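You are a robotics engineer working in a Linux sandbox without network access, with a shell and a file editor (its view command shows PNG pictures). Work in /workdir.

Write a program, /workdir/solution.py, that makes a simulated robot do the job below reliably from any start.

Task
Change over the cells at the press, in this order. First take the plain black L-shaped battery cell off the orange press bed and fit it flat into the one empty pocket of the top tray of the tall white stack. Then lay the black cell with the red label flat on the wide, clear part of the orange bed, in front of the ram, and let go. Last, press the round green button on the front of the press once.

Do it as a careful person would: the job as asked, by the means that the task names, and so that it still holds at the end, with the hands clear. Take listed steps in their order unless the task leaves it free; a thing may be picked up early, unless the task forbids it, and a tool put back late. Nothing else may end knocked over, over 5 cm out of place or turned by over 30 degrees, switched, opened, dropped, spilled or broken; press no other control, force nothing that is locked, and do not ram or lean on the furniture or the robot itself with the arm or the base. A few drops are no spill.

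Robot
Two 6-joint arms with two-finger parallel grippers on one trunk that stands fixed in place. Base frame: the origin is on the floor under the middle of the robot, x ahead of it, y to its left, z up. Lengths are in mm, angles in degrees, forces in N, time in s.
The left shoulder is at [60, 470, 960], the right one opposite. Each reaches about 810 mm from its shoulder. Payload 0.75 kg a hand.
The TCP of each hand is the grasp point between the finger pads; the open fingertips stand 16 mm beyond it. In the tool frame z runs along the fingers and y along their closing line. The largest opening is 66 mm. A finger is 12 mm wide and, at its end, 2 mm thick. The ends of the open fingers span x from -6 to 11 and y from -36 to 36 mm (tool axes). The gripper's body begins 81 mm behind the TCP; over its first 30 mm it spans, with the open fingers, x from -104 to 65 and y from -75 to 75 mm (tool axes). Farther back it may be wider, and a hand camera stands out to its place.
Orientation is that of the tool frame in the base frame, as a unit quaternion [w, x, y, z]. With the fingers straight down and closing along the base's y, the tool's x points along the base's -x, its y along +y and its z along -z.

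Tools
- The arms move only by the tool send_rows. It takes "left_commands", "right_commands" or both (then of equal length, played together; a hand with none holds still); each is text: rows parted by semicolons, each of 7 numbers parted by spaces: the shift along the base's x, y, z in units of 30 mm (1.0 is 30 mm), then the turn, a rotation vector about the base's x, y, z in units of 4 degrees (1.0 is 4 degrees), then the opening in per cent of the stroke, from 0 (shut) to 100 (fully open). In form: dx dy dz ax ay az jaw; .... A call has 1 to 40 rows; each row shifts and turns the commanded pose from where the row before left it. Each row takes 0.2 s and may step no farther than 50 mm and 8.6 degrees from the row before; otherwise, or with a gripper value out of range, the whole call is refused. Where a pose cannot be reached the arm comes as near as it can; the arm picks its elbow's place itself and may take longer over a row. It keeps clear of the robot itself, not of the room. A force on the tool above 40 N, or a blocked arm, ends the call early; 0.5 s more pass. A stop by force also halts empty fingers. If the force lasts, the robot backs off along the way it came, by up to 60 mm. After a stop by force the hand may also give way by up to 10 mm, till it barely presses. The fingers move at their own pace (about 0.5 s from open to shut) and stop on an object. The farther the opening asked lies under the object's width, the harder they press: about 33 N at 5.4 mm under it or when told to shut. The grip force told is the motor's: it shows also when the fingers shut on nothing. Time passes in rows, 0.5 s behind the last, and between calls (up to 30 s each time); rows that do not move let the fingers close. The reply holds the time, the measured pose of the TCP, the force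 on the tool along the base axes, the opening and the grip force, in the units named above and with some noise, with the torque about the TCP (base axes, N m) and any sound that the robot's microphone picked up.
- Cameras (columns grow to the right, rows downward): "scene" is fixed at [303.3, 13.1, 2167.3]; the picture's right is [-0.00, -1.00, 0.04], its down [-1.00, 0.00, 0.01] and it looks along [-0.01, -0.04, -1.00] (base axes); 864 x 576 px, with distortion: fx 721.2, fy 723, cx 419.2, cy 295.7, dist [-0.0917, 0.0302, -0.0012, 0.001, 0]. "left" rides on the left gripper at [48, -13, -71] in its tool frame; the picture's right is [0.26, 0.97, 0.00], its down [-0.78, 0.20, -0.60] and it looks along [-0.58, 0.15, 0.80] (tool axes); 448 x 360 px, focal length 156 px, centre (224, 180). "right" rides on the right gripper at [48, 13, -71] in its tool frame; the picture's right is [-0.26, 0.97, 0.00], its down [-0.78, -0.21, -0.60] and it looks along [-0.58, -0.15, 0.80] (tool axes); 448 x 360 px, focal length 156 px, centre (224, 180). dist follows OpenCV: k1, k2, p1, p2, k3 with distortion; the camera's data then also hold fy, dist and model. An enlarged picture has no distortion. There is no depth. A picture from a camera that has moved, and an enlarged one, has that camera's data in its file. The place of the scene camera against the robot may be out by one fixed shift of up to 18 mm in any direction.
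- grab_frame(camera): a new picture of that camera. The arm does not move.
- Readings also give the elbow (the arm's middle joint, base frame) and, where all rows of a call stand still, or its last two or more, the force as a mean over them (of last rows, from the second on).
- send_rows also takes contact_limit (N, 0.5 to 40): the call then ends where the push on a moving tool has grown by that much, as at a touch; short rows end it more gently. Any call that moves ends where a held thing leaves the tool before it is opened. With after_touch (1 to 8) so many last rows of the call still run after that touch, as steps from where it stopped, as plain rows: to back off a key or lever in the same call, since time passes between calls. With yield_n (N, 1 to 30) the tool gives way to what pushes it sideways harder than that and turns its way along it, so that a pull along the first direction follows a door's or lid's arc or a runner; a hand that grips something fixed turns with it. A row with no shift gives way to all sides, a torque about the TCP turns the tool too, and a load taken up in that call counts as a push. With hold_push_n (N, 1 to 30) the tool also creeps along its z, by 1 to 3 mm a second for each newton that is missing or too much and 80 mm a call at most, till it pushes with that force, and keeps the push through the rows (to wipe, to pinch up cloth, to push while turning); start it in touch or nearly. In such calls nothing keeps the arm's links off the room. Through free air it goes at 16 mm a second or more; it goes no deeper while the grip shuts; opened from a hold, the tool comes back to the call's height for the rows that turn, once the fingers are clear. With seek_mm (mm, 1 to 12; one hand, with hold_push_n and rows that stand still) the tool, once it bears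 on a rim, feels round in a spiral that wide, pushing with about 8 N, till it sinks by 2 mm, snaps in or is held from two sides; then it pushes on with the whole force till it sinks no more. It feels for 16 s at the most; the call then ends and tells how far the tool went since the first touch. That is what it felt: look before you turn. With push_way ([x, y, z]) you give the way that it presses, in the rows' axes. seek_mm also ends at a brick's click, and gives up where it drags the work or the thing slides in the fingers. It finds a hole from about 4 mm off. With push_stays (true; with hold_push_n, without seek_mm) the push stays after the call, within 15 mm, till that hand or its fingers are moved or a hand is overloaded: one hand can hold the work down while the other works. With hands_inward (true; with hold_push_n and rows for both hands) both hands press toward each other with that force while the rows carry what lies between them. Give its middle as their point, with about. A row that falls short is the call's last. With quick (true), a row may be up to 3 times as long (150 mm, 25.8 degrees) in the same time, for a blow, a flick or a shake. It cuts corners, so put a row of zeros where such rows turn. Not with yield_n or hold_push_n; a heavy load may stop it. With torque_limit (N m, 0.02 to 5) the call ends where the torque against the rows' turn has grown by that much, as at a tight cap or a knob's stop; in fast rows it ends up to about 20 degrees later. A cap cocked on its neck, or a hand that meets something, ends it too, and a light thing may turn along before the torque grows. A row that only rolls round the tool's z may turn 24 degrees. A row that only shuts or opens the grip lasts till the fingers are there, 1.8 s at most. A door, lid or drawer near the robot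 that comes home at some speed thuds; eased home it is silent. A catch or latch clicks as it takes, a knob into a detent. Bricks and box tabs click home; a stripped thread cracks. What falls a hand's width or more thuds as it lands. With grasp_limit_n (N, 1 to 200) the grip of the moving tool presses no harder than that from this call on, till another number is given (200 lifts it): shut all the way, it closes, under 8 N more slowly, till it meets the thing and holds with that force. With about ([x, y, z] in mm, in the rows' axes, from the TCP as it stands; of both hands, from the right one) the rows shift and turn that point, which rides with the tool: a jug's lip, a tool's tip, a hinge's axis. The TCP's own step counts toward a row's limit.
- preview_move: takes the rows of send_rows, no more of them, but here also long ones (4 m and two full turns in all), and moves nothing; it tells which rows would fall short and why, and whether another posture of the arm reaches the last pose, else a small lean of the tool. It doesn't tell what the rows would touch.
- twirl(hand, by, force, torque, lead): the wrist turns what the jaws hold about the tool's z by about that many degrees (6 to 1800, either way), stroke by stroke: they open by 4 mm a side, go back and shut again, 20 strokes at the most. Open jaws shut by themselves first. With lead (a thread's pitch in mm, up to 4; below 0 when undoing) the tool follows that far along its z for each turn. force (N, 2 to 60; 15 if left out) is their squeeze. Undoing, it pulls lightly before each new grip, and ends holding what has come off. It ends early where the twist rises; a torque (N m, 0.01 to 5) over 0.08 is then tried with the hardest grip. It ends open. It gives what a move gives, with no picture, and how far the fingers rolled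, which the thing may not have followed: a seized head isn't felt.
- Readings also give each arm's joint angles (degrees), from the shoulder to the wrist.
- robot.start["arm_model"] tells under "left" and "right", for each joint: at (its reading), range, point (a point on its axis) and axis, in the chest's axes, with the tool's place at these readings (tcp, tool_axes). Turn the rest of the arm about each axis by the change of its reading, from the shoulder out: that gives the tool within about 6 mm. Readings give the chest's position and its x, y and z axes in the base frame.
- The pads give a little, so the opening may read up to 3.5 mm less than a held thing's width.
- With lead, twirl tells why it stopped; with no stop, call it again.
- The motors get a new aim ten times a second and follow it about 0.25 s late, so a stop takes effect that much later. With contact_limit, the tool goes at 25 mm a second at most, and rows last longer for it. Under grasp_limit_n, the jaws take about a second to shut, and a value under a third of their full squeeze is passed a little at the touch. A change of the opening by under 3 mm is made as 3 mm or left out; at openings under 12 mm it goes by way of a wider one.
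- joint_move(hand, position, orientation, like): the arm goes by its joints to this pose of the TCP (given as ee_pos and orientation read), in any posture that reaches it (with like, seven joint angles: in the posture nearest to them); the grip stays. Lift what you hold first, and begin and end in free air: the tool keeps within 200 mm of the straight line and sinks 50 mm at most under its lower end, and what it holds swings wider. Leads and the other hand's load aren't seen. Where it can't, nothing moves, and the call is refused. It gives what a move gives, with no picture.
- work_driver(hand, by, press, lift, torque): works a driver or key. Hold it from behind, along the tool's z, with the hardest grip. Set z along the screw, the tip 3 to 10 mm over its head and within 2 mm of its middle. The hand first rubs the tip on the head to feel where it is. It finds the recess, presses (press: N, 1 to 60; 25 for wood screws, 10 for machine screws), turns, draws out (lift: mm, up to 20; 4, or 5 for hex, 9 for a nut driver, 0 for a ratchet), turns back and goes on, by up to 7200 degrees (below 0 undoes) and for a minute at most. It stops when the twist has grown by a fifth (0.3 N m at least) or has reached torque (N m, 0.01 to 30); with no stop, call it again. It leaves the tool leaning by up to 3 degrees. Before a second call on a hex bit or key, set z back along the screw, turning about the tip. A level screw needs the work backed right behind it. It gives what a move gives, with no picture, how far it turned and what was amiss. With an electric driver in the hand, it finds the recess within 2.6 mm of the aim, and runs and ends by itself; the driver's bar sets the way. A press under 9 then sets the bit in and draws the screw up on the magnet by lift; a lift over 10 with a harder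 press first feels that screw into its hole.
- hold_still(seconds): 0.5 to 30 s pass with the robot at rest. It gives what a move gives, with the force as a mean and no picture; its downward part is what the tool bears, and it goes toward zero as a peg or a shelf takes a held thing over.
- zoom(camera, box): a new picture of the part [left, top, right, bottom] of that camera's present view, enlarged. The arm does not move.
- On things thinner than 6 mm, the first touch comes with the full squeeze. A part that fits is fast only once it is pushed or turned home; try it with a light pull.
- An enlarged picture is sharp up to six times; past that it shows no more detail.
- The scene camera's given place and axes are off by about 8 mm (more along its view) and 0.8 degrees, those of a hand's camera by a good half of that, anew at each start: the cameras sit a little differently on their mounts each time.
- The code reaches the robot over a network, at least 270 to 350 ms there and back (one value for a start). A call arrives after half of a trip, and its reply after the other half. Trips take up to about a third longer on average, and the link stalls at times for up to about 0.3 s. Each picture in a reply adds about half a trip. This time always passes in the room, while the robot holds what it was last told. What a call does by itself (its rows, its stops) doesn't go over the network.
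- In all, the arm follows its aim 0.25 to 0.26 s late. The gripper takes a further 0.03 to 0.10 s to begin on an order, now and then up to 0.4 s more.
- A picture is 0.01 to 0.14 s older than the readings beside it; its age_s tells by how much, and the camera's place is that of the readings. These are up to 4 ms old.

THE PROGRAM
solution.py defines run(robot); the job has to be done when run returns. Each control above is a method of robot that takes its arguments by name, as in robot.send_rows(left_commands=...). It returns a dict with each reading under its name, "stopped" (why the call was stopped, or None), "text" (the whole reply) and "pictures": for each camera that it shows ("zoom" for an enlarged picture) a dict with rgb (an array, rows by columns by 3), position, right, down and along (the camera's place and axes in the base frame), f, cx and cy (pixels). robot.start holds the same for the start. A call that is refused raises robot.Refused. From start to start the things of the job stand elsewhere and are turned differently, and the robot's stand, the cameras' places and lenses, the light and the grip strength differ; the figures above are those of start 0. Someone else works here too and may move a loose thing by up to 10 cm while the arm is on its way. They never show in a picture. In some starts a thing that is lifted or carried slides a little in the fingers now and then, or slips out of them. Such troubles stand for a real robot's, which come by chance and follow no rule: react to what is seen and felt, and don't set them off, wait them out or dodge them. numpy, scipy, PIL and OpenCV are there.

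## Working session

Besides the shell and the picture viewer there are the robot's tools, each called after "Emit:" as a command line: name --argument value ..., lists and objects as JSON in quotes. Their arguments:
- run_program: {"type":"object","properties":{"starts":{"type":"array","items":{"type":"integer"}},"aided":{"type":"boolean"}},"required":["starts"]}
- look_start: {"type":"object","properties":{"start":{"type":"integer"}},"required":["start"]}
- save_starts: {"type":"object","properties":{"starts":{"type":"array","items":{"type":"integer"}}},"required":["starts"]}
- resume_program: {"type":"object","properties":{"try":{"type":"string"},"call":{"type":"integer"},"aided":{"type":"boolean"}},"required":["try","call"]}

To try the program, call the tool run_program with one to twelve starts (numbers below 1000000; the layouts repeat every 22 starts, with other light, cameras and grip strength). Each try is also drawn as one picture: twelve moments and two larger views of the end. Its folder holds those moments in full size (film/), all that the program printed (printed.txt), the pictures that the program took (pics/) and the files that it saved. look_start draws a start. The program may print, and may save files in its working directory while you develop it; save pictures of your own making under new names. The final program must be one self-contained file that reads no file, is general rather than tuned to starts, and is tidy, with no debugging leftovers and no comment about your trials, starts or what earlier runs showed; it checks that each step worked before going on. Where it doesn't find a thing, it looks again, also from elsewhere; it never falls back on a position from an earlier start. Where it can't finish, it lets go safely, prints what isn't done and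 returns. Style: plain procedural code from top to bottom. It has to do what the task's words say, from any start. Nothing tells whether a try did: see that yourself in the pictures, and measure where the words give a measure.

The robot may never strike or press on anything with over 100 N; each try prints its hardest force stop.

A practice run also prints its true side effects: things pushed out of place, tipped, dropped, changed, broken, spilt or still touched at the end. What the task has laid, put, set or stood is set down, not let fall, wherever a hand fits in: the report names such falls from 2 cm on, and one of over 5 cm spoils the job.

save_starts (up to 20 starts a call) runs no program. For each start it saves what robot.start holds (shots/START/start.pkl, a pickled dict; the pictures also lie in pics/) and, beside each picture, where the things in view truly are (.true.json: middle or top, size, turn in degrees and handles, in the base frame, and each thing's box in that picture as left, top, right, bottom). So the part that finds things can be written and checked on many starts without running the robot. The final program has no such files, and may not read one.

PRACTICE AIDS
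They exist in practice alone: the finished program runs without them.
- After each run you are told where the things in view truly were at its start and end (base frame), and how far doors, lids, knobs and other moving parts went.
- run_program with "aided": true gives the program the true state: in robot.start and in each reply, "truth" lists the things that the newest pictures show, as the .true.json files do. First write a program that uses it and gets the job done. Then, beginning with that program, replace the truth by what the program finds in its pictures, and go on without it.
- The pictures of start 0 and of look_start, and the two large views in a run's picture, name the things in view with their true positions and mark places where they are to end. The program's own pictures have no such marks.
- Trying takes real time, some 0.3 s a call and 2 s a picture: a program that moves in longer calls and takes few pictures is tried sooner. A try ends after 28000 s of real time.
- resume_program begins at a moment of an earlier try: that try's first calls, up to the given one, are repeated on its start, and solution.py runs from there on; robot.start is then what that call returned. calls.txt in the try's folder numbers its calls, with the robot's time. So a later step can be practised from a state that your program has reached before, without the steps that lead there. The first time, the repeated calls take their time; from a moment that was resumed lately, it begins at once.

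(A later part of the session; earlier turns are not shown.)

View /workdir/v/a.png

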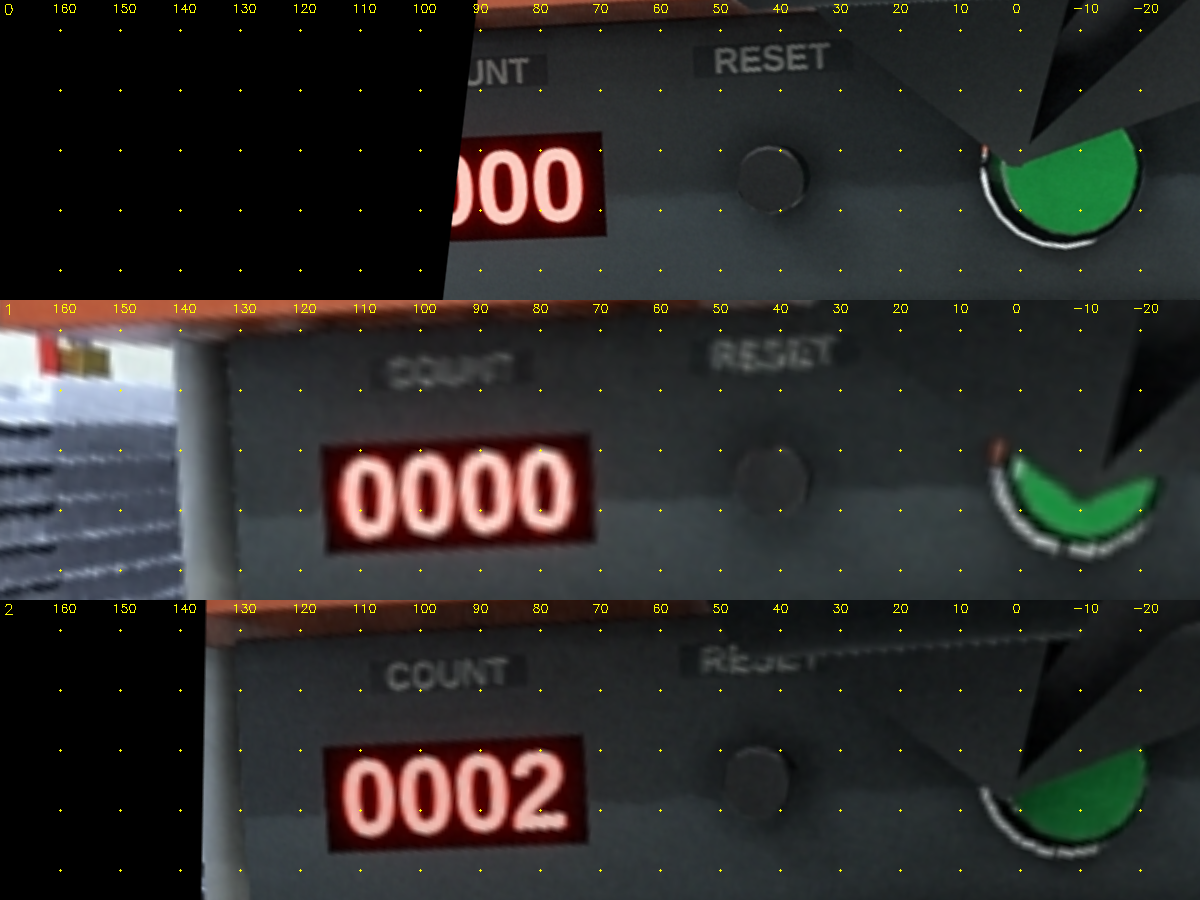

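```bash
cd /workdir; ls; ls src dev runs; wc -l src/*; cat src/10_head.py src/20_arm.py
```

```text
dev
pics
runs
shots
solution.py
src
start0
v
dev:
R.npy
base.py
build.py
core.py
grid.py
mont.py
mountL.npy
off.py
replay.py
sh.npy
sub.py
summ.py
t1.py
t10.py
t11.py
t12.py
t13.py
t14.py
t2.py
t3.py
t4.py
t5.py
t6.py
t7.py
t8.py
t9.py
trayfits.pkl
util.py
vis0.py
wrap.py
x1.py
x2.py

runs:
003_start1
004_start1
005_start2
005_start7
006_start0
006_start3
007_start0
008_start0
009_start3
010_start0
011_start1

src:
10_head.py
20_arm.py
30_vis.py
40_find.py
50_do.py
70_run.py
  115 src/10_head.py
  189 src/20_arm.py
  193 src/30_vis.py
  149 src/40_find.py
  136 src/50_do.py
   33 src/70_run.py
  815 total
"""Cell changeover at the press.

The left hand moves the plain cell from the press bed into the empty tray pocket, the right
hand lays the red-label cell on the bed and then presses the green button once.

The scene camera finds the things roughly. The arms' readings are some degrees off, so each
hand then measures its own place by fitting known outlines in its camera's pictures.
Poses are 4 x 4 matrices; lengths are in mm and angles in degrees.
"""
import cv2
import numpy as np
from numpy.linalg import inv, norm
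from scipy.optimize import least_squares
from scipy.spatial.transform import Rotation

# Heights of the surfaces that a cell can lie on, and the area in which things are sought.
LEVEL = {"bed": 875.0, "tray": 860.0, "bench": 760.0}
WORK_MIDDLE = [420.0, 0.0]
WORK_REACH = 520.0

# A cell, seen from above in its own frame: x along the long arm, the tabs toward +y.
CELL = np.array([[10.4, 28.7], [10.4, 5.6], [-49, 5.6], [-49, -30.5], [49, -30.5], [49, 28.7]])
CELL_RIMS = (1.9, 3.5)
CELL_HULL = np.array([[x, y, z] for x, y in [(-49, -31), (49, -31), (49, 44), (11, 44), (-49, 6)]
                      for z in (0, 5)])
LABEL = np.array([[x, y, 4] for x in range(-28, -1, 2) for y in range(-19, -6, 2)])
GRIP_POINT = np.array([0.0, -12.5, 1.5])
GRIP_WIDTH = 36.0

# The tray's pockets about its middle, turned like the cells in them.
POCKETS = np.array([[x, y, 0.0] for x in (-62, 62) for y in (-99, 0, 99)])

# The press, in a frame on the middle of its bed's top, x toward the ram.
BED = np.array([[-68, -117], [68, -117], [68, 117], [-68, 117], [-68, -117]])
BED_THICK = 10.0
CLEAR_SPOT = np.array([0.0, 48.0, 0.0])
CLEAR_REACH = 62.0
BUTTON = np.array([-61.0, -60.0, -39.0])
PRESS_BOXES = [([74, -123, -115], [170, 123, 131]), ([96, -30, 131], [170, 60, 190]),
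               ([-46, -57, 0], [68, -19, 15]), ([-68, -117, -65], [74, 117, 0]),
               ([-77, -130, -115], [74, 130, -63])]

# The hand, in its tool frame. Finger points are for the +y finger with the jaws shut.
STROKE = 66.0
TIP = np.array([3.0, 0.0, 16.0])
TIP_HALF_WIDTH = 4.9
FINGER_EDGES = [([8.2, 2.8, 14.5], [12.3, 11.8, -6], [1, 1, 0], 14),
                ([5.9, 0, 16], [0.1, 0, 16], [0, -1, 1], 8),
                ([-2.6, 0.15, 14], [-12.7, 2.95, -14], [-1, -1, 0], 14)]
FINGER_HULL = np.array([[7.9, 0, 16], [7.9, 2.1, 16], [-1.9, 0, 16], [-1.9, 2.1, 16], [16, 0, -27],
                        [18, 34, -32], [-18, 0, -27], [-18, 30, -27], [22, 36, -62], [22, 0, -62],
                        [-24, 0, -62], [-24, 36, -62]])
HAND_BOXES = [([-24, -75, -100], [24, 75, -81]), ([-104, -23, -128], [-60, 23, -83]),
              ([38, -27, -95], [66, 27, -68]), ([-22, -69, -81], [22, 69, -30]),
              ([-35, -35, -200], [35, 35, -100])]
HAND_POINTS = np.array([[x, y, z] for a, b in HAND_BOXES for x in np.linspace(a[0], b[0], 3)
                        for y in np.linspace(a[1], b[1], 7) for z in np.linspace(a[2], b[2], 3)])

# The arm: which of the seven readings are joints, how far each joint's command has to lead
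# it before it moves, and the least bend of the elbow at which the arm still steers well.
JOINTS = [0, 1, 3, 4, 5, 6]
FRICTION_LEAD = np.array([0.17, 1.05, 0.42, 0.1, 0.18, 0.1])
LEAST_ELBOW = 36.0
EASING = (0.45, 0.75, 0.92, 1.0)

# How high over a surface the hand travels and takes its last wide look.
HOVER = 35.0


# ---------------------------------------------------------------- poses

def pose(shift=(0, 0, 0), turn=(0, 0, 0)):
    """The pose with this position and this rotation vector."""
    result = np.eye(4)
    result[:3, :3] = Rotation.from_rotvec(turn, degrees=True).as_matrix()
    result[:3, 3] = shift
    return result


def apply(frame, points):
    return np.asarray(points, float) @ frame[:3, :3].T + frame[:3, 3]


def difference(start, end):
    """The shift and the rotation vector, in base axes, that lead from one pose to another."""
    turn = Rotation.from_matrix(end[:3, :3] @ start[:3, :3].T).as_rotvec(degrees=True)
    return np.concatenate([end[:3, 3] - start[:3, 3], turn])


def displaced(frame, change):
    """The pose shifted and turned about its own origin, in base axes."""
    result = pose(frame[:3, 3] + change[:3], change[3:])
    result[:3, :3] = result[:3, :3] @ frame[:3, :3]
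    return result


def raised(frame, height):
    return pose([0, 0, height]) @ frame


def yawed(frame, angle):
    return displaced(frame, [0, 0, 0, 0, 0, angle])


def heading(frame):
    """How far a pose is turned about the vertical, told by its y axis."""
    return np.degrees(np.arctan2(-frame[0, 1], frame[1, 1]))


def hand_pose(tip, yaw, lean=0.0):
    """Fingers down with their tips at a point. At yaw 0 the camera is on the robot's side;
    a positive lean tips the hand about its closing line toward the camera's side."""
    return pose(tip, [0, 0, yaw]) @ pose(turn=[0, 180 - lean, 0]) @ pose(-TIP)


# ---------------------------------------------------------------- arms

def make_arm(robot, hand):
    """All that is known of one arm. 'error' leads from its read pose to its true one."""
    start = robot.start
    model = start["arm_model"][hand]
    chest = np.eye(4)
    chest[:3, :3] = np.transpose(start["chest axes"])
    chest[:3, 3] = start["chest position"]
    axes = np.array(model["axis"])[JOINTS] @ chest[:3, :3].T
    arm = {"robot": robot, "hand": hand, "reply": start, "side": 1 if hand == "left" else -1,
           "axes": axes / norm(axes, axis=1, keepdims=True),
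           "pivots": apply(chest, np.array(model["point"])[JOINTS]),
           "zero": np.array(model["at"])[JOINTS], "range": np.array(model["range"])[JOINTS],
           "lead": np.zeros(6), "error": np.zeros(6), "opening": STROKE, "calibrated": False}
    arm["home"] = read_pose(arm)
    arm["mount"] = inv(arm["home"]) @ camera_pose(start["pictures"][hand])
    return arm


def reading(arm, name):
    return np.array(arm["reply"][f"{arm['hand']}_{name}"], float)


def read_pose(arm):
    result = pose(reading(arm, "ee_pos"))
    result[:3, :3] = Rotation.from_quat(np.roll(reading(arm, "orientation"), -1)).as_matrix()
    return result


def true_pose(arm):
    return displaced(read_pose(arm), arm["error"])


def bearing(arm, point):
    """The direction in which a point lies from the arm's shoulder."""
    return np.degrees(np.arctan2(point[1] - arm["pivots"][0, 1], point[0] - arm["pivots"][0, 0]))


def forward(arm, angles):
    """The tool's pose at these joint angles, and its change per degree of each joint."""
    turns = Rotation.from_rotvec(arm["axes"] * (angles - arm["zero"])[:, None], degrees=True)
    frame, axes, pivots = np.eye(4), [], []
    for axis, pivot, turn in zip(arm["axes"], arm["pivots"], turns.as_matrix()):
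        axes.append(frame[:3, :3] @ axis)
        pivots.append(apply(frame, pivot))
        joint = np.eye(4)
        joint[:3, :3], joint[:3, 3] = turn, pivot - turn @ pivot
        frame = frame @ joint
    frame = frame @ arm["home"]
    sweep = np.radians(np.cross(axes, frame[:3, 3] - pivots))
    return frame, np.hstack([sweep, axes]).T


def solve(arm, goal, angles):
    """Joint angles, near the given ones, that bring the read pose as near the goal as can be."""
    low, high = arm["range"].T + [[3], [-3]]
    low[2], low[5], high[5] = LEAST_ELBOW - 15, -np.inf, np.inf
    for _ in range(15):
        frame, rates = forward(arm, angles)
        change = np.linalg.lstsq(rates, difference(frame, goal), rcond=1e-4)[0]
        last, angles = angles, np.clip(angles + change / max(1, abs(change).max() / 30), low, high)
        if abs(angles - last).max() < 0.02:
            break
    return angles


def joints(arm):
    return solve(arm, read_pose(arm), reading(arm, "joint angles")[JOINTS])


def posture(arm, goal):
    """The joint angles for a true pose, elbow up and with the wrist's roll within a half turn."""
    goal = displaced(goal, -arm["error"])
    waist = -arm["side"] * bearing(arm, goal[:3, 3])
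    angles = solve(arm, goal, np.array([waist, 20, 80, 0, 80, waist + arm["side"] * heading(goal)]))
    angles[5] = (angles[5] + 180) % 360 - 180
    return angles


def within_reach(arm, goal):
    """The pose, drawn toward the shoulder as far as the arm's length demands."""
    way = (arm["pivots"][0] - goal[:3, 3]) * [1, 1, 0]
    for _ in range(25):
        if posture(arm, goal)[2] >= LEAST_ELBOW:
            break
        goal = pose(8 * way / norm(way)) @ goal
    return goal


def trace(arm, goals):
    """The joint angles along straight lines through true poses. The hand turns about the
    vertical, so that what it holds stays level, and the way round that the wrist allows."""
    here, path = read_pose(arm), [joints(arm)]
    for goal in goals:
        end = displaced(goal, -arm["error"])
        travel = posture(arm, goal) - path[-1]
        yaw = heading(end) - heading(here)
        yaw += 360 * round((arm["side"] * (travel[5] - travel[0]) - yaw) / 360)
        change = difference(here, yawed(end, -yaw))
        count = int(max(norm(change[:3]) / 25, (norm(change[3:]) + abs(yaw)) / 7)) + 1
        for part in np.arange(1, count + 1) / count:
            path.append(solve(arm, yawed(displaced(here, part * change), part * yaw), path[-1]))
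        here = end
    return path


def send(arm, steps, **options):
    """Play steps (shift and rotation vector); returns why the robot stopped, or None."""
    rows = []
    for change in steps:
        count = int(max(norm(change[:3]) / 48, norm(change[3:]) / 8.4)) + 1
        numbers = [*change[:3] / count / 30, *change[3:] / count / 4, 100 * arm["opening"] / STROKE]
        rows += [" ".join(f"{number:.4f}" for number in numbers)] * count
    for first in range(0, len(rows), 40):
        options[arm["hand"] + "_commands"] = ";".join(rows[first:first + 40])
        arm["reply"] = arm["robot"].send_rows(**options)
        if arm["reply"]["stopped"]:
            return arm["reply"]["stopped"]
    return None


def move(arm, *goals, touch=False):
    """Go through true poses, leading each joint by its friction; returns why it stopped, or None.
    With 'touch' the last pose may lie behind a surface, on which the hand then rests."""
    path, lead = trace(arm, goals), arm["lead"]
    path[-1:] = [path[-2] + part * (path[-1] - path[-2]) for part in EASING]
    aims = [forward(arm, path[0] + lead)[0]]
    for last, angles in zip(path, path[1:]):
        lead = np.clip(lead + 20 * (angles - last), -FRICTION_LEAD, FRICTION_LEAD)
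        aims.append(forward(arm, angles + lead)[0])
    stopped = send(arm, [difference(*pair) for pair in zip(aims, aims[1:])] + [np.zeros(6)] * 2)
    reached = joints(arm)
    arm["lead"] = lead + path[-1] - reached
    if stopped or not touch:
        stuck = np.clip(arm["lead"], -FRICTION_LEAD, FRICTION_LEAD)
        arm["lead"] = np.where(abs(reached - path[0]) > 0.3, lead, stuck)
    return stopped


def clearance(tool, bed):
    """The least distance between the hand's body and the press."""
    points = apply(inv(bed) @ tool, HAND_POINTS)
    gaps = [np.maximum(low - points, points - high) for low, high in PRESS_BOXES]
    return min((norm(np.maximum(gap, 0), axis=1) + np.minimum(gap.max(1), 0)).min() for gap in gaps)


def strain(arm, angles, bed):
    """0 for an easy posture; it grows near the press and near the limits of the joints."""
    tool = displaced(forward(arm, angles)[0], arm["error"])
    return (max(0, 12 - clearance(tool, bed)) ** 2 / 4 + max(0, LEAST_ELBOW + 8 - angles[2]) ** 2 / 8
            + max(0, abs(angles[5]) - 155) ** 2 / 8)


def travel(arm, goal, bed):
    """Go up, across and down to a pose, turning at the end of the way that has more room."""
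    here, best = true_pose(arm), None
    for rise in (0, 40, 80):
        top = max(here[2, 3], goal[2, 3]) + rise
        start, end = raised(here, top - here[2, 3]), raised(goal, top - goal[2, 3])
        for place, turn in ((end, start), (start, end)):
            corner = turn.copy()
            corner[:3, 3] = place[:3, 3]
            goals = [within_reach(arm, point) for point in (start, corner, end)] + [goal]
            cost = max(strain(arm, angles, bed) for angles in trace(arm, goals)) + rise / 20
            if best is None or cost < best[0]:
                best = cost, goals
        if best[0] < rise / 20 + 2:
            break
    return move(arm, *best[1])


def set_opening(arm, opening):
    arm["opening"] = opening
    send(arm, [np.zeros(6)] * 3)


def holding(arm):
    return arm["opening"] < GRIP_WIDTH and abs(reading(arm, "grip_width") - GRIP_WIDTH + 1.5) < 5


def park(arm):
    """Lift the hand and take it out to its side, clear of the work and of the scene camera's view."""
    here, rest = true_pose(arm), hand_pose([330, 540 * arm["side"], 1060], 0)
    if norm(here[:3, 3] - rest[:3, 3]) > 60:
        lifted = within_reach(arm, raised(here, max(0, 1000 - here[2, 3])))
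        move(arm, lifted, pose(rest[:3, 3] - lifted[:3, 3]) @ lifted, rest)
```

```bash
cd /workdir; cat src/30_vis.py src/40_find.py
```

```text
# ---------------------------------------------------------------- pictures

def camera_pose(picture):
    result = pose(picture["position"])
    axes = np.transpose([picture["right"], picture["down"], picture["along"]])
    result[:3, :3] = Rotation.from_matrix(axes).as_matrix()
    return result


def pixels(picture, points):
    """Where points, given in the camera's frame, show in the picture."""
    middle = np.array([picture["cx"], picture["cy"]]) - 0.5
    return points[..., :2] / np.maximum(points[..., 2:], 1.0) * picture["f"] + middle


def sample(image, places, outside=None):
    places = np.clip(places, -1e4, 1e4).astype(np.float32)
    border = cv2.BORDER_REPLICATE if outside is None else cv2.BORDER_CONSTANT
    return cv2.remap(image, places[..., 0], places[..., 1], cv2.INTER_LINEAR,
                     borderMode=border, borderValue=outside or 0)


def take(robot, camera, points=None):
    """A picture without distortion, enlarged round points given in the camera's frame.
    Its 'eye' is the camera's pose and its 'clear' marks the pixels that are not hidden."""
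    whole = robot.start["pictures"][camera]
    size = np.array(whole["rgb"].shape[1::-1])
    corner, span = np.zeros(2), size
    if points is not None:
        places = np.clip(pixels(whole, points), 0, size)
        low, high = places.min(0), places.max(0)
        span = size * np.clip(((high - low) / size).max(), 0.2, 1)
        corner = np.clip((low + high - span) / 2, 0, size - span)
    box = [int(round(edge)) for edge in (*corner, *(corner + span))]
    picture = dict(robot.zoom(camera=camera, box=box)["pictures"]["zoom"])
    picture["eye"] = camera_pose(picture)
    picture["clear"] = np.ones(picture["rgb"].shape[:2], np.float32)
    return picture


def hide(picture, points, margin):
    """Leave out the part of a picture that a body covers, given by its corners in the room."""
    corners = pixels(picture, apply(inv(picture["eye"]), points)).clip(-2e4, 2e4).astype(np.int32)
    picture["clear"] = picture["clear"].copy()
    hull = cv2.convexHull(corners)
    cv2.fillConvexPoly(picture["clear"], hull, 0)
    cv2.polylines(picture["clear"], [hull], True, 0, int(2 * picture["f"] * np.radians(margin)) + 1)


def look_down(robot):
    """The scene camera's picture of the work area."""
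    area = [[WORK_MIDDLE[0] + x, WORK_MIDDLE[1] + y, LEVEL["bench"]]
            for x in (-WORK_REACH / 2, WORK_REACH / 2) for y in (-WORK_REACH, WORK_REACH)]
    return take(robot, "scene", apply(inv(camera_pose(robot.start["pictures"]["scene"])), area))


def look(arm):
    """A picture of the hand's camera, with the fingers left out."""
    picture, tool = take(arm["robot"], arm["hand"]), true_pose(arm)
    picture["eye"] = tool @ arm["mount"]
    finger = FINGER_HULL + [0, reading(arm, "grip_width") / 2, 0]
    for side in (-1, 1):
        hide(picture, apply(tool, finger * [1, side, 1]), 1.3 if arm["calibrated"] else 4.5)
    return picture


def contrast(picture, ground):
    """An image in which that ground is bright and a black thing on it is dark."""
    red, green, blue = cv2.split(picture["rgb"].astype(np.float32))
    if ground == "bed":
        return red - blue
    if ground == "bench":
        return 3 * np.maximum(green - (red + blue) / 2, -12)
    return (red + green + blue) / 3


def ground_map(picture, ground):
    """+1 where the picture shows that ground's colour, -1 where it shows something else."""
    red, green, blue = cv2.split(cv2.GaussianBlur(picture["rgb"].astype(np.float32), (0, 0), 1))
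    if ground == "bed":
        share = ((red - blue) / (red + 20) - 0.28) / 0.08
    elif ground == "bench":
        share = ((green - np.maximum(red, blue)) / (green + 10) - 0.03) / 0.05
    else:
        white = np.minimum(np.minimum(red, green), blue)
        share = (white / np.percentile(white, 97) - 0.52) / 0.08
    return np.clip(share, -1, 1) * picture["clear"]


def search(picture, ground, shapes, place, reach, turn):
    """Match flat shapes in the plane of 'place', within a reach and a turn of it. Each shape
    is an outline with what is expected inside and round it: the ground (+) or not (-).
    Returns the best pose and its score, which is 1 for a whole and perfect match."""
    grain = 2.0 if reach < 150 else 3.0
    half = int((max(norm(shape[0], axis=1).max() for shape in shapes) + 12) / grain)
    cells = int(reach / grain)
    x, y = np.meshgrid(*[np.arange(-cells - half, cells + half + 1) * grain] * 2)
    places = pixels(picture, apply(inv(picture["eye"]) @ place, np.dstack([x, y, 0 * x])))
    view = sample(ground_map(picture, ground), places, outside=0.0)
    pattern = np.zeros((2 * half + 1,) * 2, np.float32)
    for corners, inside, around in shapes:
        inner = np.zeros(pattern.shape, np.uint8)
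        cv2.fillPoly(inner, [np.round((corners / grain + half) * 16).astype(np.int32)], 1, shift=4)
        ring = (cv2.distanceTransform(1 - inner, cv2.DIST_L2, 3) * grain <= 10) & (inner == 0)
        pattern += (inside * (inner / inner.sum()) + around * ring / ring.sum()) / 2 / len(shapes)

    def match(yaw):
        turned = cv2.warpAffine(pattern, cv2.getRotationMatrix2D((half, half), -yaw, 1), pattern.shape)
        scores = cv2.matchTemplate(view, turned, cv2.TM_CCORR)
        row, column = np.unravel_index(scores.argmax(), scores.shape)
        return float(scores.max()), (column - cells) * grain, (row - cells) * grain, yaw

    rough = max(match(float(yaw)) for yaw in range(-turn, turn + 1, 5))
    score, x, y, yaw = max(match(rough[3] + step) for step in range(-2, 3))
    return place @ pose([x, y, 0], [0, 0, yaw]), score


def outline(shape, low, high, offsets=((0, 0, 0),)):
    """Edge points of slabs: their lower and upper rim, the way along them and the way outward."""
    points, ways = [], []
    for start, end in zip(shape, shape[1:]):
        length = norm(end - start)
        for along in np.arange(3.5, length - 3, 2.5):
            points.append([*(start + (end - start) * along / length), 0])
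            ways.append([*(end - start) / length, 0])
    points = np.vstack([np.add(points, offset) for offset in offsets])
    ways = np.tile(ways, (len(offsets), 1))
    return points + [0, 0, low], points + [0, 0, high], ways, np.cross(ways, [0, 0, 1])


def finger_edges(opening):
    points, ways, outward = [], [], []
    for mirror in ([1, -1, 1], [1, 1, 1]):
        for start, end, out, count in FINGER_EDGES:
            points += list((np.linspace(start, end, count) + [0, opening / 2, 0]) * mirror)
            ways += [np.subtract(end, start) * mirror / norm(np.subtract(end, start))] * count
            outward += [np.multiply(out, mirror)] * count
    return np.array(points), np.array(points), np.array(ways), np.array(outward)


def find_steps(image, places, normals, reach):
    """The strongest rise of the image along each normal: how far off it lies, and its height."""
    offsets = np.arange(-reach - 1.5, reach + 1.6, 0.5)
    lines = places[:, None] + offsets[:, None] * normals[:, None]
    sideways = (normals[:, ::-1] * [1, -1])[:, None]
    profile = np.mean([sample(image, lines + k * sideways) for k in (-2, -1, 0, 1, 2)], axis=0)
    rise = profile[:, 4:] - profile[:, :-4]
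    peak = rise[:, 1:-1].argmax(axis=1) + 1
    before, top, after = (rise[np.arange(len(rise)), peak + k] for k in (-1, 0, 1))
    fine = np.clip((before - after) / np.minimum(before - 2 * top + after, -1e-6), -2, 2) / 4
    return offsets[2:-2][peak] + fine, top * (top >= np.maximum(before, after))


def fit(picture, image, edges, guess, doubt):
    """Refine a thing's pose so that its edges lie on rises of the image. 'doubt' tells how far
    the guess may be off along and about the thing's axes. Returns the pose, the share of the
    visible edge points that agree with it, and their number."""
    low, high, ways, outward = edges
    start, doubt = inv(picture["eye"]) @ guess, np.array(doubt, float)
    change = np.zeros(6)
    for reach in (doubt[:3].max() + 2) * np.array([1, 0.7, 0.45, 0.3, 0.15, 0, 0]):
        frame = start @ pose(change[:3], change[3:])
        facing = np.sum((inv(frame)[:3, 3] - high) * outward, axis=1) > 0
        points = np.where(facing[:, None], low, high)
        places = pixels(picture, apply(frame, points))
        seen = sample(picture["clear"], places[None], outside=0.0)[0] > 0.99
        seen &= apply(frame, points)[:, 2] > 20
        if seen.sum() < 15:
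            return guess, 0.0, 0
        points, places = points[seen], places[seen]
        normals = (pixels(picture, apply(frame, points + ways[seen])) - places)[:, ::-1] * [1, -1]
        away = pixels(picture, apply(frame, points + outward[seen])) - places
        normals *= (np.sign(np.sum(normals * away, axis=1)) / norm(normals, axis=1))[:, None]
        scale = picture["f"] / np.median(apply(frame, points)[:, 2])
        span = max(2.5, reach * scale)
        offsets, heights = find_steps(image, places, normals, round(span))
        strong = heights > max(8, 0.25 * np.percentile(heights, 70))
        found = places + offsets[:, None] * normals
        noise = max(0.35, 0.15 * scale, (span - 2.5) / 4)

        def misses(trial):
            moved = pixels(picture, apply(start @ pose(trial[:3], trial[3:]), points))
            return np.sum((moved - found) * normals, axis=1)

        def cost(trial):
            gaps = misses(trial)[strong] / noise
            return np.concatenate([np.sign(gaps) * np.sqrt(np.log1p(gaps ** 2)) / 2, trial / doubt])

        change = least_squares(cost, change, x_scale=doubt, max_nfev=15).x
    agree = strong & (abs(misses(change)) < max(1.0, 0.5 * scale))
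    return guess @ pose(change[:3], change[3:]), agree.mean(), int(agree.sum())


# ---------------------------------------------------------------- finding things

def work_area(ground, yaw=0):
    return pose([*WORK_MIDDLE, LEVEL[ground]], [0, 0, yaw])


def view_pose(arm, point, distance, lean=15):
    """The hand at a distance from a point, pointing at it from the shoulder's side."""
    return within_reach(arm, hand_pose(point, bearing(arm, point), lean) @ pose([0, 0, -distance]))


def survey(arm, find, *details):
    """Seek a thing with the scene camera and, failing that, with the hand's from above."""
    park(arm)
    for across in (None, None, 300, 0, -150):
        if across is None:
            found = find(look_down(arm["robot"]), *details)
        else:
            move(arm, view_pose(arm, [WORK_MIDDLE[0], across * arm["side"], LEVEL["bed"]], 230))
            found = find(look(arm), *details)
        if found is not None:
            return found
    return None


def find_bed(picture):
    """The press bed as a ground: its name, its pose and what it looks like."""
    shapes = [(BED, 1, -1)]
    found, score = search(picture, "bed", shapes, work_area("bed"), WORK_REACH, 40)
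    if score < 0.45:
        return None
    return {"name": "bed", "pose": found, "reach": 120, "shapes": shapes,
            "edges": outline(BED, -BED_THICK, 0)}


def match_tray(picture, place, reach):
    """The tray with five cells and an empty pocket, as a ground, with the score of the match."""
    trays = []
    for empty, pocket in enumerate(POCKETS):
        filled = np.delete(POCKETS, empty, axis=0)
        shapes = [(CELL + other[:2], -1, 1) for other in filled] + [(CELL + pocket[:2], 2, 0)]
        found, score = search(picture, "tray", shapes, place, reach, 5)
        trays.append({"name": "tray", "pose": found, "reach": 160, "shapes": shapes, "score": score,
                      "edges": outline(CELL, *CELL_RIMS, filled), "filled": filled, "pocket": pocket})
    return max(trays, key=lambda tray: tray["score"])


def find_tray(picture):
    cell, _ = search(picture, "tray", [(CELL, -1, 1)], work_area("tray"), WORK_REACH, 180)
    tray = match_tray(picture, work_area("tray", heading(cell)), WORK_REACH)
    return tray if tray["score"] > 0.4 else None


def has_label(picture, cell):
    places = pixels(picture, apply(inv(picture["eye"]) @ cell, LABEL))
    red, green, blue = sample(picture["rgb"].astype(np.float32), places[None])[0].T
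    return np.mean(red > 1.35 * np.maximum(green, blue) + 15) > 0.15


def match_cell(picture, ground, labelled):
    """The best match of a loose cell, with or without the label, on a ground."""
    picture = dict(picture)
    for pocket in ground.get("filled", []):
        hide(picture, apply(ground["pose"], CELL_HULL + pocket), 0)
    for _ in range(4):
        rough, score = search(picture, ground["name"], [(CELL, -1, 1)], ground["pose"], ground["reach"], 180)
        if score < 0.35:
            break
        cell = measure_cell(picture, ground, rough, [6, 6, 6, 4, 4, 4])
        if cell is not None and has_label(picture, cell) == labelled:
            return cell, score
        hide(picture, apply(rough, CELL_HULL), 0)
    return None, 0.0


def find_cell(picture, grounds, labelled):
    """The ground on which the loose cell lies, and its rough pose."""
    matches = [(*match_cell(picture, ground, labelled), ground) for ground in grounds]
    cell, score, ground = max(matches, key=lambda match: match[1])
    return None if cell is None else (ground, cell)


def fix(arm, picture, ground, anew=False):
    """Correct the hand's error by where the bed or the tray shows in its picture."""
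    if "edges" not in ground:
        return True
    name, edges = ground["name"], ground["edges"]
    image = contrast(picture, name) * (-1 if name == "bed" else 1)
    fits = [fit(picture, image, edges, ground["pose"], [4, 4, 4, 2, 2, 2])]
    if anew:
        guess, _ = search(picture, name, ground["shapes"], ground["pose"], 70, 10)
        fits += [fit(picture, image, edges, guess @ pose(turn=tilt), [10, 10, 10, 4, 4, 4])
                 for tilt in ([0, 0, 0], [4, 0, 0], [-4, 0, 0], [0, 4, 0], [0, -4, 0])]
    seen, share, count = max(fits, key=lambda result: result[2])
    if share < 0.5 or count < 40:
        return False
    arm["error"] = difference(read_pose(arm), ground["pose"] @ inv(seen) @ true_pose(arm))
    picture["eye"] = true_pose(arm) @ arm["mount"]
    return True


def measure_cell(picture, ground, guess, doubt):
    """The exact pose of a cell that shows against a ground near the guess, or None."""
    edges = outline(CELL, *CELL_RIMS)
    cell, share, count = fit(picture, contrast(picture, ground["name"]), edges, guess, doubt)
    return cell if share > 0.65 and count > 25 else None


def calibrate_camera(arm, ground, spot, bed):
    """Find where the camera sits on the hand from its view of the fingers over a bright spot."""
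    for distance in (45, 35, 60):
        travel(arm, view_pose(arm, spot, distance) @ pose([distance / 2 + 10, 0, 0]), bed)
        edges = finger_edges(reading(arm, "grip_width"))
        around = [[x, y, z] for x, z in ((22, 16), (-22, -18)) for y in (-55, 55)]
        picture = take(arm["robot"], arm["hand"], apply(inv(arm["mount"]), around))
        picture["eye"] = arm["mount"]
        fingers, share, count = fit(picture, contrast(picture, ground["name"]), edges,
                                    np.eye(4), [5, 5, 5, 0.5, 0.5, 0.5])
        if share > 0.6:
            arm["error"] = difference(read_pose(arm), true_pose(arm) @ fingers)
            arm["mount"], arm["calibrated"] = inv(fingers) @ arm["mount"], True
            return


def visit_bed(arm, bed):
    """Look at the bed from above and measure the hand's place by it."""
    for distance in (130, 170, 100):
        travel(arm, view_pose(arm, apply(bed["pose"], CLEAR_SPOT / 2), distance), bed["pose"])
        if fix(arm, look(arm), bed, anew=True):
            return True
    return False


def visit_tray(arm, rough, bed):
    """Look at the tray from above: which pocket is empty, and where the hand is over it."""
    for distance in (200, 240, 160):
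        travel(arm, view_pose(arm, rough["pose"][:3, 3], distance, lean=5), bed["pose"])
        picture = look(arm)
        tray = match_tray(picture, rough["pose"], 160)
        pitch = [np.ptp(POCKETS[:, 0]), np.ptp(POCKETS[:, 1]) / 2, 1]
        rows = np.round(apply(inv(rough["pose"]), tray["pose"][:3, 3]) / pitch)
        tray["pose"] = rough["pose"] @ pose(rows * pitch)
        if fix(arm, picture, tray, anew=True):
            check = match_tray(picture, tray["pose"], 6)
            if check["score"] > 0.6 and (check["pocket"] == tray["pocket"]).all():
                return tray
    return None
```

```bash
cd /workdir; cat src/50_do.py src/70_run.py; cat dev/build.py dev/wrap.py dev/replay.py dev/sub.py dev/x2.py
```

```text
# ---------------------------------------------------------------- moving a cell

def inspect(arm, ground, guess, labelled, bed):
    """Look from above at a loose cell near a guess; returns its exact pose and the picture."""
    for distance in (110, 150):
        travel(arm, view_pose(arm, guess[:3, 3], distance), bed)
        picture = look(arm)
        if fix(arm, picture, ground, anew=True):
            cell, _ = match_cell(picture, ground, labelled)
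            if cell is not None:
                return cell, picture
    return None, None


def plan_grip(arm, cell, targets, bed, picture, ground, failed):
    """Choose how to hold the cell across its long arm, so that the hand has reach and room at
    both ends and the fingertips come down on free ground. Returns the hand's pose in the cell's
    frame, the opening to come down with, the target and the choice made."""
    free, best = ground_map(picture, ground["name"]), None
    for flip in (0, 180):
        for lean in (0, 8, -8, 15, -15, 22, 28, -22):
            lift = TIP_HALF_WIDTH * abs(np.sin(np.radians(lean)))
            grip = hand_pose(GRIP_POINT + [0, 0, lift], flip, lean)
            arrival, target = min(((strain(arm, posture(arm, raised(place, 10) @ grip), bed) + rank, rank)
                                   for rank, place in enumerate(targets)))
            for aside in (0, -4.5, 4.5, -9, 9):
                opening = min(STROKE, GRIP_WIDTH + 12 + 2 * abs(aside))
                tips = GRIP_POINT + [[x, aside + y * (opening / 2 + 1), 0] for x in (-5, 0, 5) for y in (-1, 1)]
                places = pixels(picture, apply(inv(picture["eye"]) @ cell, tips))
                blocked = np.mean(sample(free, places[None], outside=0.0) < -0.5)
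                start = pose([0, aside, 0]) @ grip
                cost = (strain(arm, posture(arm, raised(cell, 10) @ start), bed) + arrival + 20 * blocked
                        + ((lean - 5) / 15) ** 2 + abs(aside) / 9 + 6 * failed.count((flip, lean, aside)))
                if best is None or cost < best[0]:
                    best = cost, start, opening, targets[target], (flip, lean, aside)
    return best[1:]


def pick(arm, cell, grip, opening, ground, bed):
    """Bring the fingertips down on the ground beside the cell, grip it and lift it.
    Returns the cell's pose in the hand, or None with the hand empty and clear."""
    stopped = travel(arm, within_reach(arm, raised(cell @ grip, HOVER)), bed)
    settled = False
    for step, height in enumerate((10, -2, -4, -6, None)):
        picture = look(arm)
        fix(arm, picture, ground)
        cell = measure_cell(picture, ground, cell, [4, 4, 3, 2, 2, 2])
        if stopped or cell is None:
            break
        miss = difference(true_pose(arm), cell @ grip)
        settled = miss[2] > -0.4 * step and norm(miss[:2]) < 4
        if settled or height is None:
            break
        arm["opening"] = opening
        stopped = move(arm, raised(cell @ grip, height), touch=height < 0)
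    if settled:
        held = inv(true_pose(arm)) @ cell @ pose([0, grip[1, 3] - GRIP_POINT[1], 0])
        set_opening(arm, 0)
        if holding(arm):
            move(arm, within_reach(arm, raised(true_pose(arm), HOVER)))
            return held if holding(arm) else let_go(arm)
    return let_go(arm)


def let_go(arm):
    """Open a little where the hand is, lift it clear and open it fully."""
    if arm["opening"] < GRIP_WIDTH:
        set_opening(arm, GRIP_WIDTH + 9)
    move(arm, raised(true_pose(arm), 12), within_reach(arm, raised(true_pose(arm), HOVER)))
    set_opening(arm, STROKE)


def look_with_cell(arm, ground, held):
    """Measure the cell's pose in the hand, and the hand's over the ground."""
    picture, tool = look(arm), true_pose(arm)
    cell = measure_cell(picture, ground, tool @ held, [4, 1.5, 2, 2, 5, 2])
    if cell is not None:
        held = inv(tool) @ cell
    hide(picture, apply(tool @ held, CELL_HULL), 1.5)
    return held, fix(arm, picture, ground) or fix(arm, picture, ground, anew=True)


def put(arm, held, target, ground, bed):
    """Carry the cell over the target, line it up, set it down and let go.
    Returns False if it left the fingers before that."""
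    travel(arm, within_reach(arm, raised(target, HOVER) @ inv(held)), bed)
    for step in range(12):
        if not holding(arm):
            break
        held, fixed = look_with_cell(arm, ground, held)
        miss = difference(true_pose(arm) @ held, target)
        slack = 1 + step / 8
        if miss[2] > -3.5 and norm(miss[:2]) < 2.5 * slack and abs(miss[5]) < 2 * slack:
            break
        lined_up = miss[2] > -18 and norm(miss[:2]) < 1.2 * slack and norm(miss[3:]) < 1.2 * slack
        down = lined_up or step > 9
        move(arm, raised(target, -1.5 if down else 12) @ inv(held), touch=down)
    kept = holding(arm)
    let_go(arm)
    return kept


def lies_in_pocket(cell, pocket):
    miss = apply(inv(pocket) @ cell, np.c_[CELL, 0 * CELL[:, 0]])
    return abs(miss[:, :2] - CELL).max() < 5 and abs(miss[:, 2]).max() < 2.5


def lies_on_bed(cell, spot):
    corners = apply(inv(spot) @ cell, np.c_[CELL, 0 * CELL[:, 0]])
    return abs(corners[:, :2]).max() < CLEAR_REACH and abs(corners[:, 2]).max() < 4


def transfer(arm, labelled, grounds, goal, targets, lies_right, bed):
    """Move a cell to one of the targets on the goal's ground, until it is seen to lie right."""
    guess, failed = None, []
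    for attempt in range(9):
        guess = guess or survey(arm, find_cell, grounds, labelled)
        if guess is None:
            return False
        ground = guess[0]
        cell, picture = inspect(arm, *guess, labelled, bed)
        if cell is None:
            guess = None
        elif ground is goal and lies_right(cell, targets[0]):
            return True
        elif attempt < 8:
            grip, opening, target, choice = plan_grip(arm, cell, targets, bed, picture, ground, failed)
            held = pick(arm, cell, grip, opening, ground, bed)
            if held is None:
                guess = ground, cell
                failed.append(choice)
            else:
                guess = (goal, target) if put(arm, held, target, goal, bed) else None
    return False


# ---------------------------------------------------------------- the job

def change_over(left, right):
    """Do the three steps in their order; returns what is not done, or None."""
    park(left)
    park(right)
    bed = survey(left, find_bed)
    tray = bed and survey(left, find_tray)
    tray = tray and visit_tray(left, tray, bed)
    if not tray:
        return "the press bed or the empty pocket was not found; nothing was moved"
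    bench, press = {"name": "bench", "pose": work_area("bench"), "reach": WORK_REACH}, bed["pose"]
    pocket = tray["pose"] @ pose(tray["pocket"])
    calibrate_camera(left, tray, pocket[:3, 3], press)
    if not transfer(left, False, [bed, tray, bench], tray, [pocket], lies_in_pocket, press):
        return "the plain cell is not in its pocket, the red-label cell not laid, the button not pressed"
    park(left)

    spot = press @ pose(CLEAR_SPOT)
    spots = [yawed(spot, yaw) for yaw in (-90, 0, 180, 90)]
    if visit_bed(right, bed):
        calibrate_camera(right, bed, spot[:3, 3], press)
    if not transfer(right, True, [bench, bed], bed, spots, lies_on_bed, press):
        return "the red-label cell does not lie on the bed, the button is not pressed"
    return None


def run(robot):
    left, right = make_arm(robot, "left"), make_arm(robot, "right")
    missing = change_over(left, right)
    park(left)
    park(right)
    print(f"Not done: {missing}." if missing else "Done.")
import glob,sys
src=''.join(open(f).read() for f in sorted(glob.glob('/workdir/src/*.py')))
src=src.rstrip('\n')+'\n'
open('/workdir/dev/core.py','w').write(src)
extra=''.join('\n\n'+open(f).read() for f in sys.argv[1:])
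open('/workdir/solution.py','w').write(src+extra)
# ---- development wrapper: records all calls and traces the steps
import pickle as _pk, time as _tm, traceback as _tb
np.set_printoptions(precision=1, suppress=True, linewidth=200)
_LOG = []; _OUT = []
def _say(*a):
    _OUT.append(' '.join(str(x) for x in a))
class _Rec:
    def __init__(s, r): s.r = r; s.start = r.start; s.Refused = r.Refused
    def __getattr__(s, n):
        def f(**k):
            out = getattr(s.r, n)(**k)
            _LOG.append((n, k, out))
            if out.get('stopped'): _say('  STOP', len(_LOG), out['stopped'])
            for l in out.get('text', '').split('\n'):
                if 'sound' in l.lower() or 'heard' in l.lower(): _say('  SOUND', len(_LOG), l[:200])
            return out
        return f
def _p(f):
    if f is None: return None
    return np.r_[f[:3, 3], heading(f), np.degrees(f[:2, 2]) * np.sign(f[2, 2])]
def _hook(name, show):
    old = globals()[name]
    def f(*a, **k):
        out = old(*a, **k)
        try: _say('%3d %s' % (len(_LOG), name), show(out, *a, **k))
        except Exception as e: _say(name, 'hook failed', repr(e))
        return out
    globals()[name] = f
_FITS = []
_fit = fit
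def fit(picture, image, edges, guess, doubt):
    out = _fit(picture, image, edges, guess, doubt)
    _FITS.append((len(_LOG), dict(picture), edges, guess, out)); return out
_lf = lambda: '%.2f/%d' % _FITS[-1][4][1:]
_hook('find_bed', lambda o, p: o and _p(o['pose']))
_hook('match_tray', lambda o, *a: (_p(o['pose']), o['pocket'][:2], round(o['score'], 2)))
_hook('match_cell', lambda o, p, g, *a: (g['name'], _p(o[0]), round(o[1], 2)))
_hook('fix', lambda o, arm, p, g, anew=False: (g['name'], o, arm['error'], 'edges' in g and '%.2f/%d' % max((f[4][1:] for f in _FITS[-(6 if anew else 1):]), key=lambda r: r[1])))
_hook('measure_cell', lambda o, *a: (_p(o), _lf()))
_hook('calibrate_camera', lambda o, arm, *a: (arm['calibrated'], arm['mount'][:3, 3], _lf()))
_hook('plan_grip', lambda o, *a: (o[1], _p(o[2]), o[3]))
_hook('move', lambda o, arm, *g, touch=False: (arm['hand'][0] + 'T' * touch, _p(g[-1] @ pose(TIP)), 'miss', difference(g[-1], true_pose(arm)), 'w', float(reading(arm, 'grip_width')), 'e%d' % reading(arm, 'joint angles')[3], 'F', reading(arm, 'contact_force').round()))
_hook('set_opening', lambda o, arm, w: (w, float(reading(arm, 'grip_width')), float(reading(arm, 'gripper_force'))))
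_hook('pick', lambda o, *a: o is not None)
_hook('put', lambda o, *a: o)
_hook('lies_in_pocket', lambda o, c, p: (o, _p(inv(p) @ c)))
_hook('lies_on_bed', lambda o, c, p: (o, _p(inv(p) @ c)))
_run = run
def run(robot):
    t = _tm.process_time()
    try: _run(_Rec(robot))
    except Exception: _say(_tb.format_exc()); print(_tb.format_exc()[-900:])
    finally:
        _say('cpu', _tm.process_time() - t)
        if type(robot).__name__ != 'Replay':
            _pk.dump((robot.start, _LOG), open('log.pkl', 'wb'))
            open('trace.txt', 'w').write('\n'.join(_OUT).replace('array(', '').replace('np.float64', '').replace('np.True_', 'True').replace(',', '').replace("'", '').replace('(', '').replace(')', '').replace('   ', ' ').replace('  ', ' ') + '\n')
# replays a logged run through the present solution.py (as long as the calls agree in kind)
import sys,pickle,glob,os
sys.path.insert(0,'/workdir/dev')
from util import *
import numpy as np
class End(BaseException):pass
class Replay:
    replay=True
    class Refused(Exception):pass
    def __init__(s,run,upto=9999):
        s.start,s.log=pickle.load(open(glob.glob(f'/workdir/runs/{run}*/log.pkl')[0],'rb'));s.k=0;s.upto=upto
    def __getattr__(s,n):
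        def f(**k):
            if s.k>=min(s.upto,len(s.log)) or s.log[s.k][0]!=n:raise End()
            s.k+=1;return s.log[s.k-1][2]
        return f
def replay(run,upto=9999,own=True):
    G={'__name__':'sol'};src=glob.glob(f'/workdir/runs/{run}*/solution.py')[0] if own else '/workdir/solution.py'
    exec(compile(open(src).read(),src,'exec'),G)
    try:G['run'](Replay(run,upto))
    except End:pass
    return G
def overlay(G,calls,s=2):
    ims=[]
    for c in calls:
        fs=[f for f in G['_FITS'] if f[0]==c]
        if not fs: ims.append(G['_LOG'][c-1][2]['pictures']['zoom']['rgb']);continue
        p=fs[0][1];im=cv2.resize(p['rgb'],None,fx=s,fy=s,interpolation=cv2.INTER_CUBIC)
        best={}
        for f in fs:
            k=len(f[2][0])
            if k not in best or f[4][2]>=best[k][4][2]:best[k]=f
        for _,q,e,guess,out in best.values():
            for fr,col in((guess,(255,255,0)),(out[0],(0,255,0))):
                f=np.linalg.inv(q['eye'])@fr;low,high,ways,o=e
                facing=np.sum((np.linalg.inv(f)[:3,3]-high)*o,axis=1)>0
                P=G['apply'](f,np.where(facing[:,None],low,high));pl=G['pixels'](q,P);u=(pl+.5)*s-.5
                cl=G['sample'](q['clear'],pl[None],outside=0.)[0]
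                for a,z,v in zip(u,P[:,2],cl):
                    if z>10 and abs(a).max()<5000 and v>.99:cv2.circle(im,(int(round(a[0]*16)),int(round(a[1]*16))),16 if col[0]==0 else 8,col,-1,cv2.LINE_AA,4)
        ims.append(im)
    return ims
if __name__=='__main__':
    run,cols,W=sys.argv[1],int(sys.argv[2]),int(sys.argv[3]);calls=[int(a) for a in sys.argv[4:]]
    G=replay(run,max(calls)+1)
    grid(overlay(G,calls),cols,W,'/workdir/v/a.png',calls)
def sub(f,a,b,n=1):
    f='/workdir/src/'+f if '/' not in f else f
    s=open(f).read(); assert s.count(a)==n,(f,a,s.count(a)); open(f,'w').write(s.replace(a,b))
def run(robot):
    import pickle
    np.set_printoptions(precision=1, suppress=True, linewidth=200)
    left, arm = make_arm(robot, 'left'), make_arm(robot, 'right'); out = []
    park(left); park(arm)
    bed = survey(arm, find_bed); press = bed['pose']
    visit_bed(arm, bed); calibrate_camera(arm, bed, apply(press, CLEAR_SPOT + [0, -20, 0]), press); visit_bed(arm, bed)
    face = press @ pose(BUTTON)
    set_opening(arm, 0)
    def snap(tag):
        p = look(arm); z = take(robot, 'right', apply(inv(p['eye']) @ face, [[0, y, z] for y in (-40, 90) for z in (-30, 30)])); z['eye'] = p['eye']
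        out.append((tag, p, z, true_pose(arm), arm['reply']))
    for back, lean in ((70, 50), (50, 62), (25, 62), (12, 62)):
        g = face @ hand_pose([-back, 0, 0], 0, lean)
        print(back, travel(arm, g, press), difference(g, true_pose(arm)), reading(arm, 'joint angles'), reading(arm, 'contact_force')); snap(back)
    pickle.dump((out, press, arm['mount'], arm['error']), open('log.pkl', 'wb'))
    for k in range(12):
        g = face @ hand_pose([-10 + 2 * k, 0, -2], 0, 62)
        move(arm, g, touch=True)
        tr = [t for t in robot.grab_frame(camera='right').get('truth', []) if 'button' in t['name'] or 'ram' in t['name']]
        print(-10 + 2 * k, apply(inv(face) @ true_pose(arm), TIP), reading(arm, 'mean force'), [(t['name'][-6:], t['now']) for t in tr], [l for l in arm['reply']['text'].split('\n') if not l.startswith(('left', 'right', 'chest'))])
    snap('in')
    move(arm, face @ hand_pose([-30, 0, 0], 0, 62)); print([l for l in arm['reply']['text'].split('\n') if not l.startswith(('left', 'right', 'chest'))]); snap('out')
    arm['reply'] = robot.hold_still(seconds=3); print([l for l in arm['reply']['text'].split('\n') if not l.startswith(('left', 'right', 'chest'))]); snap('late')
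    pickle.dump((out, press, arm['mount'], arm['error']), open('log.pkl', 'wb'))
```

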